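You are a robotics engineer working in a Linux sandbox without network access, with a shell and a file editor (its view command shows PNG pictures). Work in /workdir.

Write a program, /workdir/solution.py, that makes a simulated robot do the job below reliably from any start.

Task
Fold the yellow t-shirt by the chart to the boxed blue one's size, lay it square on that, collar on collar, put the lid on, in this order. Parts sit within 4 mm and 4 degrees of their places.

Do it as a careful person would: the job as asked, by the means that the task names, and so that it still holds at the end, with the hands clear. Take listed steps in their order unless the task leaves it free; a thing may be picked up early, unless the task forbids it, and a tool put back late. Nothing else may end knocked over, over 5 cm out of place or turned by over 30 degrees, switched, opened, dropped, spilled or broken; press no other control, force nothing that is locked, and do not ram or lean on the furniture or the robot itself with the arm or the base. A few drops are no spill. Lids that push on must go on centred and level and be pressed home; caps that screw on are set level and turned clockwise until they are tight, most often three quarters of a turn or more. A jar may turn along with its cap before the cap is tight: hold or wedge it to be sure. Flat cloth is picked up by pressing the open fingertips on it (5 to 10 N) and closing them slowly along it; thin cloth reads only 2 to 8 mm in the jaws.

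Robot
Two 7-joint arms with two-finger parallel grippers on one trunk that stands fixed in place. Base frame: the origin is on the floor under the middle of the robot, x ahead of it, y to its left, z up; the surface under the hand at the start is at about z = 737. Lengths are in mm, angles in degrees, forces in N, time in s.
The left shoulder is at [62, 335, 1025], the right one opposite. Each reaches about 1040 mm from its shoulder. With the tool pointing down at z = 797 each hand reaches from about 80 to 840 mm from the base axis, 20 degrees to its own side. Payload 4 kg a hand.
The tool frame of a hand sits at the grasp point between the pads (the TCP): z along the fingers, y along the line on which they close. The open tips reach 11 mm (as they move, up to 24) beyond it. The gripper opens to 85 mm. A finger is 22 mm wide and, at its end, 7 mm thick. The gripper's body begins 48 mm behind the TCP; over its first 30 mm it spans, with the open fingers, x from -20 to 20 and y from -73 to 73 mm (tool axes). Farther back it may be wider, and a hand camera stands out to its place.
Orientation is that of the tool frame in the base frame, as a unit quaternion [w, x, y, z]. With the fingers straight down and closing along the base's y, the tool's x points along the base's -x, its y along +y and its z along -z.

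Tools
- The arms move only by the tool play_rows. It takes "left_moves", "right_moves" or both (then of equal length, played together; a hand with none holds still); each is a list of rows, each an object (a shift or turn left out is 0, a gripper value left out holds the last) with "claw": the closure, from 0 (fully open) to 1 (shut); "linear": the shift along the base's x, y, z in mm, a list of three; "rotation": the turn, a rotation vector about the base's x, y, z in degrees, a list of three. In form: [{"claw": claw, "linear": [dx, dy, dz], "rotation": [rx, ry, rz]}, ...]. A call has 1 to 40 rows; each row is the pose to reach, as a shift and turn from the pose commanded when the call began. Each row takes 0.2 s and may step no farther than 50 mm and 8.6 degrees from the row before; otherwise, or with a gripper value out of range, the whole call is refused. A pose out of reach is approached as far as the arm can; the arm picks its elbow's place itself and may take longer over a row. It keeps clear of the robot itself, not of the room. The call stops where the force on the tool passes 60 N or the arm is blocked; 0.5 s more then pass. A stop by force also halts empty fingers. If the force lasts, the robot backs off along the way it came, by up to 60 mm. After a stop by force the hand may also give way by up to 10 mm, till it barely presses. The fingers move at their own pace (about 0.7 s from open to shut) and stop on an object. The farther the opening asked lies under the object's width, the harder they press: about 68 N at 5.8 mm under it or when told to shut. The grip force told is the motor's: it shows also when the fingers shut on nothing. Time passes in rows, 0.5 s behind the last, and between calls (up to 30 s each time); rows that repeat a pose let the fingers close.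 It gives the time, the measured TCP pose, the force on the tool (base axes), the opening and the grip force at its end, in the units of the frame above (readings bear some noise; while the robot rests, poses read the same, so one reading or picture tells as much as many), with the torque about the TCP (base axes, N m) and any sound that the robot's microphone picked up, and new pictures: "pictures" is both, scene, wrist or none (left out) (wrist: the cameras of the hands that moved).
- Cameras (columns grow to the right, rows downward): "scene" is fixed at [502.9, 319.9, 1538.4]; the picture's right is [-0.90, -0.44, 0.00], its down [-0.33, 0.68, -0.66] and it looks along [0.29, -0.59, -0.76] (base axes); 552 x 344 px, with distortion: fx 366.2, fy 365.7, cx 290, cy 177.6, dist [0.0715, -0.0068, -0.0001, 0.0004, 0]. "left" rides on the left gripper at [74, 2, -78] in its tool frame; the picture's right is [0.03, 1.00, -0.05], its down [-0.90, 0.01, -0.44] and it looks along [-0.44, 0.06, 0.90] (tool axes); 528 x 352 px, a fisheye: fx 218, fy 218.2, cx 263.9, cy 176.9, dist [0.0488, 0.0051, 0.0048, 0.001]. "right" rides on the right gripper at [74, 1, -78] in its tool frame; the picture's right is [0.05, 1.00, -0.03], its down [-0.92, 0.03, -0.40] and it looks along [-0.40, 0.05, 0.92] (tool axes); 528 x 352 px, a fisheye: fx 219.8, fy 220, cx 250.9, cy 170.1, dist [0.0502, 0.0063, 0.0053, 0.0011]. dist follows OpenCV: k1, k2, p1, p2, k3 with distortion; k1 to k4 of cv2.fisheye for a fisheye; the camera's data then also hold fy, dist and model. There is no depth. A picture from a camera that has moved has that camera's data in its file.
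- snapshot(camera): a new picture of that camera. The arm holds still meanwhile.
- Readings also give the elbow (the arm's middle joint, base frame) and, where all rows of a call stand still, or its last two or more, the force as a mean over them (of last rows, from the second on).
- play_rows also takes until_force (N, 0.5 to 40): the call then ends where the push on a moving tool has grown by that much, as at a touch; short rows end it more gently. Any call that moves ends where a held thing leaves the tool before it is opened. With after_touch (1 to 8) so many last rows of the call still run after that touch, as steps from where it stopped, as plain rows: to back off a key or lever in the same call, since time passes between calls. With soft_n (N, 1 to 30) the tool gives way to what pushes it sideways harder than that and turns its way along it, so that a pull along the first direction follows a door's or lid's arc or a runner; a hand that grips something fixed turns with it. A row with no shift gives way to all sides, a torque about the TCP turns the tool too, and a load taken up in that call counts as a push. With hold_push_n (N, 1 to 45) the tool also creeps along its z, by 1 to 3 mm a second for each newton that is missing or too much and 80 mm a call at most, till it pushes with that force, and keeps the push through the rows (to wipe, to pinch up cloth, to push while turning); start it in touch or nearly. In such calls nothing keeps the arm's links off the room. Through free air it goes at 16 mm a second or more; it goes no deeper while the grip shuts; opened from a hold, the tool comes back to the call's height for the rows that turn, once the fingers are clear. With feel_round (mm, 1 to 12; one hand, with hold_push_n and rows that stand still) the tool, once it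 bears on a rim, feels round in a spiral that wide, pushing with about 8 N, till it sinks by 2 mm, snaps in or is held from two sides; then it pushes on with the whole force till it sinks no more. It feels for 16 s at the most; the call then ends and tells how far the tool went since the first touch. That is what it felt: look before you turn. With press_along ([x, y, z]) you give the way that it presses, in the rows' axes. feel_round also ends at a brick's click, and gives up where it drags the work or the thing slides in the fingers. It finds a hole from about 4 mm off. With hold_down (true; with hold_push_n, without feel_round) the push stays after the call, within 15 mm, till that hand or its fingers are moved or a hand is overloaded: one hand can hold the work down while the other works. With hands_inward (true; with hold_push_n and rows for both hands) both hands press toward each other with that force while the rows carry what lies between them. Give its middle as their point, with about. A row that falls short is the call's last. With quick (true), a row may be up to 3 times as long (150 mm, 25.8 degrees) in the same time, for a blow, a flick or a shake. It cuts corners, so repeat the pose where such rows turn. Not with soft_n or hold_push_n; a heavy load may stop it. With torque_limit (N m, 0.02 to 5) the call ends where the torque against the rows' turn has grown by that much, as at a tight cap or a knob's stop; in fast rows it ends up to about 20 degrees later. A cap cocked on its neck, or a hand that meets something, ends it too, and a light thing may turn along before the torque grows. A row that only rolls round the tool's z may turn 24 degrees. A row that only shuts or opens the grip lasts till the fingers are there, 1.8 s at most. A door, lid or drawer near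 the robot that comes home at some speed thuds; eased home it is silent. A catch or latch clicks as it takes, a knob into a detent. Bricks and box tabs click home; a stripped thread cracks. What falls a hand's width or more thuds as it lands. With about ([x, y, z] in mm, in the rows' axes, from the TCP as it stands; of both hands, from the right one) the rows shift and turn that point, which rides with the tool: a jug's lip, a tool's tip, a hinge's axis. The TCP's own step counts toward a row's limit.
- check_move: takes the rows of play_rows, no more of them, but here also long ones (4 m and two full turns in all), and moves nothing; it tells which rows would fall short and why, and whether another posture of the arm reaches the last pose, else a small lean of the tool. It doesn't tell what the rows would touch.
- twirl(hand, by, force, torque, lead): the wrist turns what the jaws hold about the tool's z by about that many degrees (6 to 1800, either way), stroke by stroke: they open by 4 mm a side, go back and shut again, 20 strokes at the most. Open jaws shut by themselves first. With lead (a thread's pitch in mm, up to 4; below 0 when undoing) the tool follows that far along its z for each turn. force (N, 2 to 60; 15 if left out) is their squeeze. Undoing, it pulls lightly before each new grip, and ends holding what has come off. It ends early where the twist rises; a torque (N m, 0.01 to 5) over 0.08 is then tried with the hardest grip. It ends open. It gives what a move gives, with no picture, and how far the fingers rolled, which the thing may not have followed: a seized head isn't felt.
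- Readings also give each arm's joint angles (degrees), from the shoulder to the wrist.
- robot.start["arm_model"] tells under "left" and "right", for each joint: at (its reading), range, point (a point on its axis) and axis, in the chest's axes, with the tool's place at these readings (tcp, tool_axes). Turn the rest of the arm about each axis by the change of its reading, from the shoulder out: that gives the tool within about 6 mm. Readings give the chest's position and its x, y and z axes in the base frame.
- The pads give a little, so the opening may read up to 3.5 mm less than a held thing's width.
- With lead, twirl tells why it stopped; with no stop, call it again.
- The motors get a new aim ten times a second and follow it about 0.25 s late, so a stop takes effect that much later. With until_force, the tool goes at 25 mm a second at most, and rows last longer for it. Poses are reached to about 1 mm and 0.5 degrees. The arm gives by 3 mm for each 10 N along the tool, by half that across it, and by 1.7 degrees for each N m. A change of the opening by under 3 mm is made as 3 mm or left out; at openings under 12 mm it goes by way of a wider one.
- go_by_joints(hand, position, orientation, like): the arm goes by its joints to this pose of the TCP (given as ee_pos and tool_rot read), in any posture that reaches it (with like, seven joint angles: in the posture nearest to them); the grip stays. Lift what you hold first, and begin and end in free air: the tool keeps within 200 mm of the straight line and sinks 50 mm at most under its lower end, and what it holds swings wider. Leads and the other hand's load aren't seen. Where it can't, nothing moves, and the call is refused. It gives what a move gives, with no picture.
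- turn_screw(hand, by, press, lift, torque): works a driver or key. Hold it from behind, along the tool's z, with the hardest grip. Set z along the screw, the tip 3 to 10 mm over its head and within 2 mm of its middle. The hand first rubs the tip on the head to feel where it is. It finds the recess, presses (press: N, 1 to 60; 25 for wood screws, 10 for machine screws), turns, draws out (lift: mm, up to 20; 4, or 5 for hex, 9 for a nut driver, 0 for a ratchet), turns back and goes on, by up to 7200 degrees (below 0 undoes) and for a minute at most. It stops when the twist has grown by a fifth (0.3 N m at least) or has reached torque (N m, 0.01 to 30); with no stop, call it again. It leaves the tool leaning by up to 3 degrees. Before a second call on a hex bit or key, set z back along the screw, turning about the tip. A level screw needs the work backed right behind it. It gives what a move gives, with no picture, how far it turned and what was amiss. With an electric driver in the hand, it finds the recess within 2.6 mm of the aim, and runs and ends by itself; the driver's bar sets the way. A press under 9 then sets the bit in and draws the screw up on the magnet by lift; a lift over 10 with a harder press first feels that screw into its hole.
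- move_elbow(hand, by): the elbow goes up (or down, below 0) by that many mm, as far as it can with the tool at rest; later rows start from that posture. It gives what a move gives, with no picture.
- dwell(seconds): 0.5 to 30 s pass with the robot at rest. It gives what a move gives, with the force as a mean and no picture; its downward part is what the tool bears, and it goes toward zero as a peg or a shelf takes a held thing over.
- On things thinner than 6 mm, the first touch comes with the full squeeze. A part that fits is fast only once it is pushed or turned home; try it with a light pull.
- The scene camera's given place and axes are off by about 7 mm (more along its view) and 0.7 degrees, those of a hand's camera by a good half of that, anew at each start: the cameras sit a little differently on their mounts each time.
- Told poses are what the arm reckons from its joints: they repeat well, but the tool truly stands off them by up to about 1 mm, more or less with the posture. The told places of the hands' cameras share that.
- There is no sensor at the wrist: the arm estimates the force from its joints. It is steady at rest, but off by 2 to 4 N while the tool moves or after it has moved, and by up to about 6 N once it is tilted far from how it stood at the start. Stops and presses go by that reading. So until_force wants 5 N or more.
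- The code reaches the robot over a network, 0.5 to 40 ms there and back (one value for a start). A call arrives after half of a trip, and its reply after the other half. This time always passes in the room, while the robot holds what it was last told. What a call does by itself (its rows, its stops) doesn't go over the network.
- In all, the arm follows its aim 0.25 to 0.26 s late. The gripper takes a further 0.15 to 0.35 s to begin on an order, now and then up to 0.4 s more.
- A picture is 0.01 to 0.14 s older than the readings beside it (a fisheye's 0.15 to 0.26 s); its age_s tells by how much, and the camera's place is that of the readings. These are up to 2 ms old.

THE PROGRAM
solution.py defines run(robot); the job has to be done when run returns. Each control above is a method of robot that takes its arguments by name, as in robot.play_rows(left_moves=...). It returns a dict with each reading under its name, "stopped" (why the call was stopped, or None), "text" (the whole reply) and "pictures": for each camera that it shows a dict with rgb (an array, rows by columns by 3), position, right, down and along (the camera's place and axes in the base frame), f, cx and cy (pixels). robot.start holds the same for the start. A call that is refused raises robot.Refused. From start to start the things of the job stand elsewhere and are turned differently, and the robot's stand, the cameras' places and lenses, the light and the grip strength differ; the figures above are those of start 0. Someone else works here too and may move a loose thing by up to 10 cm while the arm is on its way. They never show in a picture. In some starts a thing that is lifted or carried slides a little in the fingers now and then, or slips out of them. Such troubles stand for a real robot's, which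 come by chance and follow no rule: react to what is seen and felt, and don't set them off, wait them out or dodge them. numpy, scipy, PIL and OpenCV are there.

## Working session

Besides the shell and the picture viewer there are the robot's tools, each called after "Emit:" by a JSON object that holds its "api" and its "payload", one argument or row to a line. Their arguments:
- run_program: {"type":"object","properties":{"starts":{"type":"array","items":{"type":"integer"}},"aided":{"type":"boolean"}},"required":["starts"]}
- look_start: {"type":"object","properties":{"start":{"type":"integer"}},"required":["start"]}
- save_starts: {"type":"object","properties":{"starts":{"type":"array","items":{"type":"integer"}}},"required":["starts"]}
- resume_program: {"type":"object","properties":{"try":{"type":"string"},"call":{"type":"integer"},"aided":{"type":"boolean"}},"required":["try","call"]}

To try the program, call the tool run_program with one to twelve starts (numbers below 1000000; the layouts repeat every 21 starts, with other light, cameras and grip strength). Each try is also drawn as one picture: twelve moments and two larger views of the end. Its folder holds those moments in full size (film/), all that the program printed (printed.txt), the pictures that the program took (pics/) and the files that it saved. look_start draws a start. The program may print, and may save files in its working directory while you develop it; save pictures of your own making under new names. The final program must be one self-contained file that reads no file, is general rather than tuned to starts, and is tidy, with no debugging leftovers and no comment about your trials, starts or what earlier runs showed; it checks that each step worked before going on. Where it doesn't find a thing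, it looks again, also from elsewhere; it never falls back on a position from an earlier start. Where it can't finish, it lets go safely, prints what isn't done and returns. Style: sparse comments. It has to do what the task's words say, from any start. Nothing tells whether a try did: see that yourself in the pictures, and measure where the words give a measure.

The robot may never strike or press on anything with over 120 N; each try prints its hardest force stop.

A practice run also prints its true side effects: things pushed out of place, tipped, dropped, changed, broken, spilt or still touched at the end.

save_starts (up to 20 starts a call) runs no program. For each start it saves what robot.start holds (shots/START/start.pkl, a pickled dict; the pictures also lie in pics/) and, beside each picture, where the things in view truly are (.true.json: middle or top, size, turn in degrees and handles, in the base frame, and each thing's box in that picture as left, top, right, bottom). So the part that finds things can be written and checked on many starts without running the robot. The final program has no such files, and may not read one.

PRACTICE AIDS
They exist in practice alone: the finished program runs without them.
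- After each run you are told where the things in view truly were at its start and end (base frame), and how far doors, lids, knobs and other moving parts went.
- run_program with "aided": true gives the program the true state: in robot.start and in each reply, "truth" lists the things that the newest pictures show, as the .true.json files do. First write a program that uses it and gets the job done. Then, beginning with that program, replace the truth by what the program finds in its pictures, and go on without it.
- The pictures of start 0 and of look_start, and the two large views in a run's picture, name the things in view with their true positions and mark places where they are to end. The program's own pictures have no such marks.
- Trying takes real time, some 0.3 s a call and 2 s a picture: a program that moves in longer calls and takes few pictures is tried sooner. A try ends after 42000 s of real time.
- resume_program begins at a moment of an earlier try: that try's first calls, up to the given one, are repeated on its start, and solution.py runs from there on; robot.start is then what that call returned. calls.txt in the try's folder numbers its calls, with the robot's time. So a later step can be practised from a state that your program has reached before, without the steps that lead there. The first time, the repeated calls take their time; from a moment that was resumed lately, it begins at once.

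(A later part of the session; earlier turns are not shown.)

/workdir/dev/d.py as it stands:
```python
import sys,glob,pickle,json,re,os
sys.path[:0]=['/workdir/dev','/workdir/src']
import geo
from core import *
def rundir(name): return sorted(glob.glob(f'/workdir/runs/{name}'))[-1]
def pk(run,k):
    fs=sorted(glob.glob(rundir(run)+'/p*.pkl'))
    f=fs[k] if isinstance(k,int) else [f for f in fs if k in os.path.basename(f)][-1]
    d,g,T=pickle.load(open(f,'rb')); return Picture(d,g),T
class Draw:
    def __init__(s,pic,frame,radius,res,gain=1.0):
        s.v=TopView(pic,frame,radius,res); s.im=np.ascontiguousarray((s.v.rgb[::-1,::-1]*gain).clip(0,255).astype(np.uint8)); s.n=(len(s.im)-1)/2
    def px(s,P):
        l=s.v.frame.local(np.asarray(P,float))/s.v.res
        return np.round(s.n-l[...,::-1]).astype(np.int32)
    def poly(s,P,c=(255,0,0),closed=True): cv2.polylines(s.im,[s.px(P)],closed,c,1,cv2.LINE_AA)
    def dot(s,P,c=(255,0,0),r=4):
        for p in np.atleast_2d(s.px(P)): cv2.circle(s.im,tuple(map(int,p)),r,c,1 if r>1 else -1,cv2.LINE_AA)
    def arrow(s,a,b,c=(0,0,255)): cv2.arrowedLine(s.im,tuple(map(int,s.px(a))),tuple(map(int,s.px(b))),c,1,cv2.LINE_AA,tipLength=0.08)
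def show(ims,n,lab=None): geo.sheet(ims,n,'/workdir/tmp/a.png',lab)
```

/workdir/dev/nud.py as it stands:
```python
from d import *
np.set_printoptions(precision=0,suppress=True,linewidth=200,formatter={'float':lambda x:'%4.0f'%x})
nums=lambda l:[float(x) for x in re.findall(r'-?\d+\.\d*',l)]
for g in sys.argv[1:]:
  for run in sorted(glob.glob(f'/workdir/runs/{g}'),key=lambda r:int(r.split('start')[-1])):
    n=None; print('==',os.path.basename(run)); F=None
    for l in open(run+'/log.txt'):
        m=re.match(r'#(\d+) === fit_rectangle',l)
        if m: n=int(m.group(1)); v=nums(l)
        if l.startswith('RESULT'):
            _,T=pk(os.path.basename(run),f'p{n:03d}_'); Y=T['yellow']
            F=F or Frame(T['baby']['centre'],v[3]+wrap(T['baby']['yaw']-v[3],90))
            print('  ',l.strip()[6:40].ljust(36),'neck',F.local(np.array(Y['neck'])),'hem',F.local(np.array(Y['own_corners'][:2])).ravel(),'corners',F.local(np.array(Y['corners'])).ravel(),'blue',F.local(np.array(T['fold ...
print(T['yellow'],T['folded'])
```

Emit:
{"api": "run_program", "payload": {
  "starts": [40,41,42,43,44,45,46,48,51,57,58,59],
  "aided": true
}}

```text
start 40: the program ran to its end; ended at 225 s after 135 calls; force stops 0; side effects: none; picture: runs/027_start40/film.png
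truly, at the start (base frame, mm): yellow baby t-shirt middle [638.0, -296.0, 738.0], its own corners (two of the hem, then the upper outer ends) [[412.0, -305.0, 738.0], [564.0, -83.0, 741.0], [829.0, -173.0, 739.0], [593.0, -519.0, 739.0]], the middle of its top edge [771.0, -387.0, 738.0], 100% lying open; white bow lid middle [210.0, -791.0, 787.0], turned -117.0 degrees
truly, at the end (base frame, mm): yellow baby t-shirt middle [387.0, -587.0, 772.0], its own corners (two of the hem, then the upper outer ends) [[478.0, -615.0, 776.0], [452.0, -663.0, 770.0], [407.0, -551.0, 768.0], [372.0, -625.0, 766.0]], the middle of its top edge [455.0, -634.0, 782.0], 26% lying open; white bow lid middle [399.0, -594.0, 791.0], turned -118.0 degrees; folded blue baby t-shirt middle [399.0, -596.0, 752.0]; baby gift box middle [400.0, -595.0, 756.0], turned -118.0 degrees

start 41: the program ran to its end; ended at 285 s after 179 calls; force stops 0; side effects: none; picture: runs/027_start41/film.png
truly, at the start (base frame, mm): yellow baby t-shirt middle [643.0, -275.0, 751.0], its own corners (two of the hem, then the upper outer ends) [[425.0, -286.0, 749.0], [572.0, -61.0, 752.0], [671.0, -210.0, 761.0], [612.0, -495.0, 750.0]], the middle of its top edge [784.0, -356.0, 749.0], 92% lying open; white bow lid middle [277.0, -769.0, 799.0], turned -159.0 degrees; folded blue baby t-shirt middle [456.0, -555.0, 764.0]; baby gift box middle [458.0, -555.0, 768.0], turned -121.0 degrees
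truly, at the end (base frame, mm): yellow baby t-shirt middle [448.0, -550.0, 784.0], its own corners (two of the hem, then the upper outer ends) [[549.0, -557.0, 785.0], [499.0, -636.0, 785.0], [460.0, -512.0, 786.0], [431.0, -590.0, 777.0]], the middle of its top edge [517.0, -609.0, 781.0], 28% lying open; white bow lid middle [459.0, -555.0, 803.0], turned -121.0 degrees; folded blue baby t-shirt middle [457.0, -555.0, 763.0]; baby gift box middle [459.0, -555.0, 768.0], turned -121.0 degrees

start 42: the program ran to its end; ended at 217 s after 125 calls; force stops 0; side effects: none; picture: runs/027_start42/film.png
truly, at the start (base frame, mm): yellow baby t-shirt middle [732.0, 55.0, 740.0], its own corners (two of the hem, then the upper outer ends) [[552.0, -65.0, 748.0], [552.0, 187.0, 741.0], [824.0, 262.0, 740.0], [809.0, -155.0, 738.0]], the middle of its top edge [891.0, 51.0, 739.0], 100% lying open; white bow lid middle [622.0, -568.0, 789.0], turned -85.0 degrees; folded blue baby t-shirt middle [659.0, -270.0, 754.0]; baby gift box middle [661.0, -269.0, 757.0], turned -94.0 degrees
truly, at the end (base frame, mm): yellow baby t-shirt middle [651.0, -268.0, 779.0], its own corners (two of the hem, then the upper outer ends) [[743.0, -245.0, 777.0], [736.0, -305.0, 771.0], [669.0, -234.0, 787.0], [656.0, -309.0, 775.0]], the middle of its top edge [737.0, -276.0, 787.0], 27% lying open; white bow lid middle [661.0, -269.0, 793.0], turned -94.0 degrees; folded blue baby t-shirt middle [660.0, -270.0, 753.0]; baby gift box middle [662.0, -269.0, 757.0], turned -94.0 degrees

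start 43: the program ran to its end; ended at 247 s after 149 calls; force stops 0; side effects: none; picture: runs/027_start43/film.png
truly, at the start (base frame, mm): yellow baby t-shirt middle [722.0, -58.0, 745.0], its own corners (two of the hem, then the upper outer ends) [[508.0, -138.0, 744.0], [691.0, -34.0, 767.0], [851.0, 131.0, 745.0], [752.0, -275.0, 744.0]], the middle of its top edge [873.0, -89.0, 743.0], 94% lying open; white bow lid middle [684.0, -649.0, 792.0], turned -117.0 degrees; folded blue baby t-shirt middle [593.0, -373.0, 758.0]; baby gift box middle [595.0, -372.0, 761.0], turned -101.0 degrees
truly, at the end (base frame, mm): yellow baby t-shirt middle [582.0, -366.0, 779.0], its own corners (two of the hem, then the upper outer ends) [[676.0, -338.0, 779.0], [655.0, -460.0, 776.0], [577.0, -331.0, 774.0], [579.0, -405.0, 767.0]], the middle of its top edge [667.0, -388.0, 771.0], 29% lying open; white bow lid middle [595.0, -367.0, 796.0], turned -100.0 degrees; folded blue baby t-shirt middle [591.0, -366.0, 757.0]; baby gift box middle [595.0, -366.0, 761.0], turned -100.0 degrees

start 44: the program ran to its end; ended at 244 s after 145 calls; force stops 0; side effects: none; picture: runs/027_start44/film.png
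truly, at the start (base frame, mm): yellow baby t-shirt middle [742.0, 72.0, 738.0], its own corners (two of the hem, then the upper outer ends) [[558.0, -49.0, 736.0], [572.0, 220.0, 738.0], [856.0, 256.0, 737.0], [829.0, -127.0, 736.0]], the middle of its top edge [877.0, 37.0, 736.0], 96% lying open; white bow lid middle [703.0, -567.0, 787.0], turned -81.0 degrees
truly, at the end (base frame, mm): yellow baby t-shirt middle [744.0, -288.0, 771.0], its own corners (two of the hem, then the upper outer ends) [[830.0, -229.0, 779.0], [847.0, -316.0, 771.0], [749.0, -257.0, 770.0], [759.0, -318.0, 761.0]], the middle of its top edge [818.0, -254.0, 789.0], 28% lying open; white bow lid middle [755.0, -285.0, 791.0], turned -72.0 degrees; folded blue baby t-shirt middle [751.0, -285.0, 750.0]; baby gift box middle [754.0, -283.0, 755.0], turned -72.0 degrees

start 45: the program ran to its end; ended at 210 s after 128 calls; force stops 0; side effects: none; picture: runs/027_start45/film.png
truly, at the start (base frame, mm): yellow baby t-shirt middle [650.0, -269.0, 737.0], its own corners (two of the hem, then the upper outer ends) [[424.0, -288.0, 737.0], [566.0, -59.0, 740.0], [835.0, -138.0, 738.0], [614.0, -494.0, 738.0]], the middle of its top edge [786.0, -355.0, 737.0], 100% lying open; white bow lid middle [341.0, -791.0, 785.0], turned -108.0 degrees; folded blue baby t-shirt middle [415.0, -563.0, 751.0]; baby gift box middle [417.0, -563.0, 755.0], turned -113.0 degrees
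truly, at the end (base frame, mm): yellow baby t-shirt middle [409.0, -563.0, 774.0], its own corners (two of the hem, then the upper outer ends) [[496.0, -569.0, 771.0], [465.0, -642.0, 772.0], [441.0, -526.0, 777.0], [407.0, -602.0, 772.0]], the middle of its top edge [491.0, -607.0, 766.0], 29% lying open; white bow lid middle [419.0, -565.0, 789.0], turned -113.0 degrees; folded blue baby t-shirt middle [418.0, -564.0, 751.0]; baby gift box middle [420.0, -564.0, 755.0], turned -113.0 degrees

start 46: the program ran to its end; ended at 219 s after 135 calls; force stops 0; side effects: none; picture: runs/027_start46/film.png
truly, at the start (base frame, mm): yellow baby t-shirt middle [687.0, 188.0, 749.0], its own corners (two of the hem, then the upper outer ends) [[554.0, 56.0, 748.0], [493.0, 303.0, 750.0], [754.0, 404.0, 749.0], [790.0, -12.0, 749.0]], the middle of its top edge [846.0, 202.0, 748.0], 100% lying open; white bow lid middle [708.0, -449.0, 798.0], turned -107.0 degrees
truly, at the end (base frame, mm): yellow baby t-shirt middle [739.0, -181.0, 784.0], its own corners (two of the hem, then the upper outer ends) [[848.0, -140.0, 781.0], [826.0, -218.0, 782.0], [750.0, -138.0, 785.0], [746.0, -212.0, 778.0]], the middle of its top edge [825.0, -192.0, 790.0], 27% lying open; white bow lid middle [752.0, -183.0, 802.0], turned -94.0 degrees; baby gift box middle [751.0, -182.0, 767.0], turned -94.0 degrees

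start 48: the program ran to its end; ended at 239 s after 143 calls; force stops 0; side effects: none; picture: runs/027_start48/film.png
truly, at the start (base frame, mm): yellow baby t-shirt middle [718.0, 85.0, 746.0], its own corners (two of the hem, then the upper outer ends) [[524.0, -30.0, 744.0], [618.0, 137.0, 765.0], [807.0, 291.0, 743.0], [790.0, -125.0, 745.0]], the middle of its top edge [872.0, 80.0, 744.0], 95% lying open; white bow lid middle [670.0, -517.0, 793.0], turned -76.0 degrees
truly, at the end (base frame, mm): yellow baby t-shirt middle [670.0, -262.0, 780.0], its own corners (two of the hem, then the upper outer ends) [[770.0, -225.0, 783.0], [760.0, -318.0, 787.0], [675.0, -232.0, 777.0], [673.0, -304.0, 774.0]], the middle of its top edge [755.0, -266.0, 781.0], 28% lying open; white bow lid middle [683.0, -262.0, 797.0], turned -93.0 degrees; folded blue baby t-shirt middle [682.0, -263.0, 758.0]; baby gift box middle [684.0, -262.0, 762.0], turned -93.0 degrees

start 51: the program ran to its end; ended at 218 s after 132 calls; force stops 0; side effects: none; picture: runs/027_start51/film.png
truly, at the start (base frame, mm): yellow baby t-shirt middle [713.0, -17.0, 751.0], its own corners (two of the hem, then the upper outer ends) [[506.0, -108.0, 750.0], [567.0, 125.0, 750.0], [842.0, 169.0, 751.0], [755.0, -240.0, 752.0]], the middle of its top edge [870.0, -51.0, 750.0], 100% lying open; white bow lid middle [586.0, -611.0, 800.0], turned -85.0 degrees; folded blue baby t-shirt middle [624.0, -375.0, 765.0]; baby gift box middle [626.0, -374.0, 769.0], turned -90.0 degrees
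truly, at the end (base frame, mm): yellow baby t-shirt middle [613.0, -374.0, 785.0], its own corners (two of the hem, then the upper outer ends) [[702.0, -343.0, 787.0], [701.0, -426.0, 781.0], [610.0, -338.0, 783.0], [627.0, -420.0, 781.0]], the middle of its top edge [706.0, -375.0, 786.0], 27% lying open; white bow lid middle [627.0, -373.0, 804.0], turned -89.0 degrees; folded blue baby t-shirt middle [623.0, -376.0, 764.0]; baby gift box middle [626.0, -374.0, 769.0], turned -90.0 degrees

start 57: the program ran to its end; ended at 257 s after 153 calls; force stops 0; side effects: none; picture: runs/027_start57/film.png
truly, at the start (base frame, mm): yellow baby t-shirt middle [705.0, 144.0, 735.0], its own corners (two of the hem, then the upper outer ends) [[534.0, -3.0, 733.0], [518.0, 266.0, 736.0], [787.0, 347.0, 734.0], [822.0, -30.0, 734.0]], the middle of its top edge [854.0, 142.0, 736.0], 98% lying open; white bow lid middle [735.0, -464.0, 784.0], turned -76.0 degrees
truly, at the end (base frame, mm): yellow baby t-shirt middle [682.0, -224.0, 768.0], its own corners (two of the hem, then the upper outer ends) [[770.0, -162.0, 770.0], [780.0, -248.0, 773.0], [690.0, -185.0, 766.0], [695.0, -275.0, 763.0]], the middle of its top edge [767.0, -207.0, 772.0], 27% lying open; white bow lid middle [692.0, -223.0, 788.0], turned -77.0 degrees; folded blue baby t-shirt middle [692.0, -224.0, 747.0]; baby gift box middle [694.0, -223.0, 752.0], turned -77.0 degrees

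start 58: the program ran to its end; ended at 238 s after 142 calls; force stops 0; side effects: none; picture: runs/027_start58/film.png
truly, at the start (base frame, mm): yellow baby t-shirt middle [703.0, 24.0, 740.0], its own corners (two of the hem, then the upper outer ends) [[508.0, -88.0, 739.0], [547.0, 157.0, 740.0], [810.0, 222.0, 739.0], [767.0, -192.0, 741.0]], the middle of its top edge [863.0, 7.0, 739.0], 100% lying open; white bow lid middle [574.0, -620.0, 788.0], turned -103.0 degrees; folded blue baby t-shirt middle [616.0, -315.0, 754.0]; baby gift box middle [618.0, -315.0, 758.0], turned -105.0 degrees
truly, at the end (base frame, mm): yellow baby t-shirt middle [604.0, -312.0, 776.0], its own corners (two of the hem, then the upper outer ends) [[710.0, -300.0, 773.0], [682.0, -375.0, 774.0], [614.0, -280.0, 780.0], [595.0, -354.0, 773.0]], the middle of its top edge [683.0, -343.0, 776.0], 27% lying open; white bow lid middle [618.0, -314.0, 792.0], turned -105.0 degrees; folded blue baby t-shirt middle [616.0, -315.0, 754.0]; baby gift box middle [618.0, -314.0, 758.0], turned -105.0 degrees

start 59: the program ran to its end; ended at 265 s after 164 calls; force stops 0; side effects: none; picture: runs/027_start59/film.png
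truly, at the start (base frame, mm): yellow baby t-shirt middle [732.0, -78.0, 751.0], its own corners (two of the hem, then the upper outer ends) [[522.0, -161.0, 750.0], [592.0, 99.0, 752.0], [873.0, 99.0, 751.0], [771.0, -263.0, 759.0]], the middle of its top edge [885.0, -122.0, 750.0], 100% lying open; white bow lid middle [630.0, -701.0, 800.0], turned -98.0 degrees
truly, at the end (base frame, mm): yellow baby t-shirt middle [580.0, -408.0, 784.0], its own corners (two of the hem, then the upper outer ends) [[685.0, -407.0, 785.0], [641.0, -483.0, 782.0], [608.0, -365.0, 783.0], [553.0, -434.0, 780.0]], the middle of its top edge [659.0, -438.0, 778.0], 25% lying open; white bow lid middle [592.0, -415.0, 804.0], turned -115.0 degrees; folded blue baby t-shirt middle [590.0, -414.0, 764.0]; baby gift box middle [592.0, -414.0, 768.0], turned -115.0 degrees
```

```bash
cd /workdir; python3 dev/strip.py '027_*'; python3 dev/nud.py '027_*' | cut -c1-150; python3 dev/rep.py '027_*' | grep -v "truth in box"
```

```text
027_start40  first [   1   -1   -1] width [   0   -2   -4] mid-neck [  -3   -2   -3] hem corners [ -27   29] [[32, 35], [-37, -24]]
027_start41  first [   1   -1    1] width [  -3   -3   -1] mid-neck [  -4   -6   -5] hem corners [ -27   24] [[32, 36], [-33, -19]]
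027_start42  first [   1    3    7] width [  -5   -5    1] mid-neck [   2    2    3] hem corners [ -24   27] [[-1, 21], [-55, 17]]
027_start43  first [  12    4    0] width [  13    1   -5] mid-neck [   0   -4   -3] hem corners [ -28   50] [[-14, 12], [-47, 7]]
027_start44  first [   6    8   12] width [   7    7    9] mid-neck [  11   11   12] hem corners [ -37   34] [[1, 26], [-55, 22]]
027_start45  first [  -7   -5   -1] width [  -7   -1    1] mid-neck [  -3   -4   -3] hem corners [ -25   22] [[32, 35], [-36, -23]]
027_start46  first [   3   -1    1] width [   5    1    3] mid-neck [  -2   -2   -3] hem corners [ -26   33] [[17, 39], [-37, -25]]
027_start48  first [   3    9    9] width [   1    5    5] mid-neck [   3    5    5] hem corners [ -29   25] [[5, 29], [-53, 17]]
027_start51  first [   5   -3   -7] width [   3   -7  -11] mid-neck [  -4   -3   -5] hem corners [ -26   36] [[-10, 17], [-48, 11]]
027_start57  first [   5    7    7] width [  -2   -2   -2] mid-neck [   9   11    9] hem corners [ -26   19] [[13, 35], [-36, -21]]
027_start58  first [  -3   -5   -3] width [  -2   -4   -6] mid-neck [  -3   -4   -5] hem corners [ -24   20] [[-4, 19], [-48, 10]]
027_start59  first [  -1   -1   -3] width [  -5   -9  -15] mid-neck [   9    9    8] hem corners [ -27   28] [[-24, 8], [-43, 4]]
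[   2    1    2    0   -2   -2    1    1    1] [   5    5    6    6    4    6    5    6    6]
== 027_start40
    [-4.9  0.4] -2.75 [165.4 149.5] [   neck [  66   -9] hem [  77   17   76  -37] corners [  78   56  -83   76  -91  -67   72  -66] blue [  -2   -1]
    [-2.8  0.6] -0.89 [162.4 146.7] [   neck [  70   -9] hem [  80   18   80  -36] corners [  81   57  -79   72  -83  -70   78  -65] blue [   2   -2]
== 027_start41
    [-4.2 -1.5] -2.00 [164.  155.1] [   neck [  75  -18] hem [  79   45   76  -50] corners [  71   82  -79   71  -93  -68   70  -78] blue [  -2   -1]
    [-1.4 -1.1] -0.92 [164.3 153.1] [   neck [  78  -16] hem [  79   45   77  -48] corners [  71   82  -77   70  -89  -69   88  -61] blue [  -1   -1]
== 027_start42
    [ 0.  -0.2] 1.57 [169.4 159.8] [1   neck [  76   -2] hem [  79   29   77  -31] corners [  67   75  -82   71  -71  -79   67  -77] blue [  -2   -1]
== 027_start43
    [ 2.4 -5. ] -4.06 [167.7 159. ] [   neck [  76  -15] hem [  80   37   76  -84] corners [ -74   75  -81  -74   76  -84   76   72] blue [  -2   -1]
    [ 1.  -3.2] -2.13 [166.5 160.4] [   neck [  73   -1] hem [  73   49   76  -75] corners [  65   84  -84   79  -80  -72   77  -74] blue [  -5    5]
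== 027_start44
    [5.9 1.8] -1.87 [163.2 162.3] [16   neck [  79    6] hem [  96   29   82  -61] corners [  96   48  -68   76  -78  -76   78  -80] blue [  -2   -2]
    [0.6 1.2] -0.88 [161.4 159.7] [16   neck [  71    7] hem [  90   28   79  -60] corners [  68   73  -74   74  -81  -78   73  -84] blue [  -3   -1]
== 027_start45
    [ 1.1 -2.6] -1.81 [175.8 160.7] [   neck [  83  -11] hem [  73   25   73  -54] corners [  79   66  -79   68  -85  -73   75  -80] blue [  -2   -1]
== 027_start46
    [ 4.5 -2.7] -1.70 [175.5 160.2] [   neck [  82  -10] hem [  98   45   82  -33] corners [ -69   74  -83  -74   74  -78   98   45] blue [  -2   -1]
    [-1.  1.] -0.06 [172.6 158.6] [16   neck [  76   -3] hem [  94   50   79  -29] corners [ -74   74  -84  -74   71  -72   94   50] blue [  -3   -0]
== 027_start48
    [-4.  -0.8] -0.03 [167.1 160. ] [   neck [  71   -1] hem [  85   42   79  -53] corners [  82   63  -81   73  -86  -79   78  -69] blue [  -2   -1]
    [-2.4 -1.2] -0.16 [163.9 159.2] [   neck [  71   -0] hem [  85   42   80  -52] corners [  82   63  -78   73  -83  -78   78  -69] blue [  -2   -1]
== 027_start51
    [2.7 3.8] 0.07 [168.4 146.8] [156   neck [  84    4] hem [  80   36   79  -51] corners [  76   74  -80   69  -78  -71   71  -78] blue [  -2   -1]
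    [-0.7  0.7] 0.18 [167.7 142.9] [1   neck [  80   -1] hem [  76   31   75  -52] corners [  70   69  -82   67  -82  -73   68  -80] blue [  -3   -2]
== 027_start57
    [ 2.4 -0.6] -3.73 [162.9 140.1] [   neck [  78   -3] hem [  93   37   78  -47] corners [  85   67  -72   80  -82  -67   67  -70] blue [  -1   -2]
    [ 0.4 -0.7] -1.46 [160.2 140.4] [   neck [  75   -2] hem [  88   41   77  -45] corners [  82   71  -75   78  -82  -69   62  -74] blue [  -2   -0]
== 027_start58
    [-2.1 -0.4] -1.62 [166.9 145.9] [   neck [  70  -11] hem [  85   38   77  -41] corners [ -82   71  -90  -71   69  -82   81   73] blue [  -2   -1]
== 027_start59
    [-3.4  3.1] 2.29 [166.7 137.6] [1   neck [  69   11] hem [  81   44   73  -36] corners [ -77   71  -83  -69   70  -65   73   70] blue [  -1   -2]
    [-2.7  0.2] 0.51 [164.  137.1] [1   neck [  72    3] hem [  83   41   74  -46] corners [ -71   70  -82  -71   68  -75   76   68] blue [   0   -3]
{'name': 'yellow baby t-shirt', 'centre': [579.0, -407.0, 784.0], 'corners': [[555.0, -318.0, 793.0], [487.0, -442.0, 795.0], [623.0, -507.0, 783.0], 
== 40 strokes 0 pinch 3 turn 3 slides 2 clamps 1 lidgrips 1 moved 0 | reach 75.02 75.92 | reach 75.35 75.92 | inhand [-0.7 -0.2] -0.33 0.50 | SEAT 4.75 78.74 ['LID [-0.5  0. ] -0.36']
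       {'strip': [341.8, 150.7], 'packet': [166.0, 148.8], 'box': [162.4, 146.7]}
== 41 strokes 2 pinch 3 turn 3 slides 2 clamps 1 lidgrips 2 moved 0 | reach 73.82 74.39 | reach 73.61 74.39 | inhand [1.2 1.1] 0.06 0.06 | SEAT 3.68 79.17 ['LID [0.8 0.3] -0.20']
       {'strip': [334.0, 147.2], 'packet': [160.8, 149.7], 'box': [164.3, 153.1]}
== 42 strokes 0 pinch 3 turn 3 slides 1 clamps 1 lidgrips 1 moved 0 | reach 80.63 76.43 | reach 75.60 76.43 | inhand [-0.4 -1. ] 0.00 0.82 | SEAT 4.14 79.47 ['LID [-0.9  0.1] 0.16']
       {'strip': [341.2, 151.2], 'packet': [165.0, 151.4], 'box': [169.4, 159.8]}
== 43 strokes 1 pinch 3 turn 3 slides 2 clamps 1 lidgrips 1 moved 0 | reach 83.30 76.51 | reach 77.68 76.51 | inhand [1.  0.3] -0.28 -2.38 | SEAT 1.43 77.17 ['LID [ 2.4 -0.3] 0.15']
       {'strip': [333.7, 155.4], 'packet': [164.6, 155.8], 'box': [166.5, 160.4]}
== 44 strokes 1 pinch 3 turn 3 slides 2 clamps 1 lidgrips 1 moved 0 | reach 85.30 76.56 | reach 80.88 76.56 | inhand [-0.3 -2.1] 0.03 -1.44 | SEAT 3.47 81.57 ['LID [ 1.3 -1.1] -0.05']
       {'strip': [340.7, 161.8], 'packet': [162.9, 160.8], 'box': [161.4, 159.7]}
== 45 strokes 0 pinch 3 turn 3 slides 1 clamps 1 lidgrips 1 moved 0 | reach 75.27 77.73 | reach 77.30 77.73 | inhand [ 1.9 -0.7] -0.08 -2.04 | SEAT 1.77 76.57 ['LID [ 2.1 -0.2] -0.45']
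       {'strip': [346.2, 154.6], 'packet': [166.7, 153.5], 'box': [175.8, 160.7]}
== 46 strokes 0 pinch 3 turn 3 slides 2 clamps 1 lidgrips 1 moved 0 | reach 80.41 77.71 | reach 79.74 77.71 | inhand [ 0.6 -0.2] 0.21 -1.43 | SEAT 2.78 79.77 ['LID [ 1.7 -0.1] 0.32']
       {'strip': [347.5, 159.5], 'packet': [170.9, 156.4], 'box': [172.6, 158.6]}
== 48 strokes 1 pinch 3 turn 3 slides 2 clamps 1 lidgrips 1 moved 0 | reach 84.40 75.55 | reach 78.61 75.55 | inhand [1.5 0.1] 2.28 -0.22 | SEAT 4.09 78.87 ['LID [ 0.1 -0.3] -0.26']
       {'strip': [340.5, 157.2], 'packet': [167.6, 154.9], 'box': [163.9, 159.2]}
== 51 strokes 0 pinch 3 turn 3 slides 2 clamps 1 lidgrips 1 moved 0 | reach 71.92 74.39 | reach 71.62 74.39 | inhand [-0.1  0.1] -0.06 -0.42 | SEAT 3.79 79.67 ['LID [0.2 0.8] 0.06']
       {'strip': [336.6, 143.3], 'packet': [165.4, 146.1], 'box': [167.7, 142.9]}
== 57 strokes 2 pinch 3 turn 3 slides 2 clamps 1 lidgrips 1 moved 0 | reach 81.05 74.04 | reach 73.28 74.04 | inhand [-1.5 -0.2] 0.14 3.41 | SEAT 7.03 82.07 ['LID [-1.3 -0.4] -0.13']
       {'strip': [333.2, 146.6], 'packet': [163.0, 144.2], 'box': [160.2, 140.4]}
== 58 strokes 0 pinch 3 turn 3 slides 1 clamps 1 lidgrips 2 moved 0 | reach 72.24 76.09 | reach 74.44 76.09 | inhand [-0.  3.] 0.31 -0.75 | SEAT 3.16 78.37 ['LID [0.4 0.7] 0.10']
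       {'strip': [340.5, 148.9], 'packet': [170.2, 145.7], 'box': [166.9, 145.9]}
== 59 strokes 1 pinch 3 turn 3 slides 2 clamps 1 lidgrips 2 moved 0 | reach 73.67 76.31 | reach 72.07 76.31 | inhand [ 1.8 -0.1] 4.59 -1.91 | SEAT 2.90 80.07 ['LID [ 0.8 -0.1] 0.05']
      #134 [1127s t=227.4] move_lid:1032 stop=stopped in row 6 (right hand): the held thing left the tool; the commanded pose is now the measured one
       {'strip': [338.7, 144.1], 'packet': [166.4, 144.0], 'box': [164.0, 137.1]}
```

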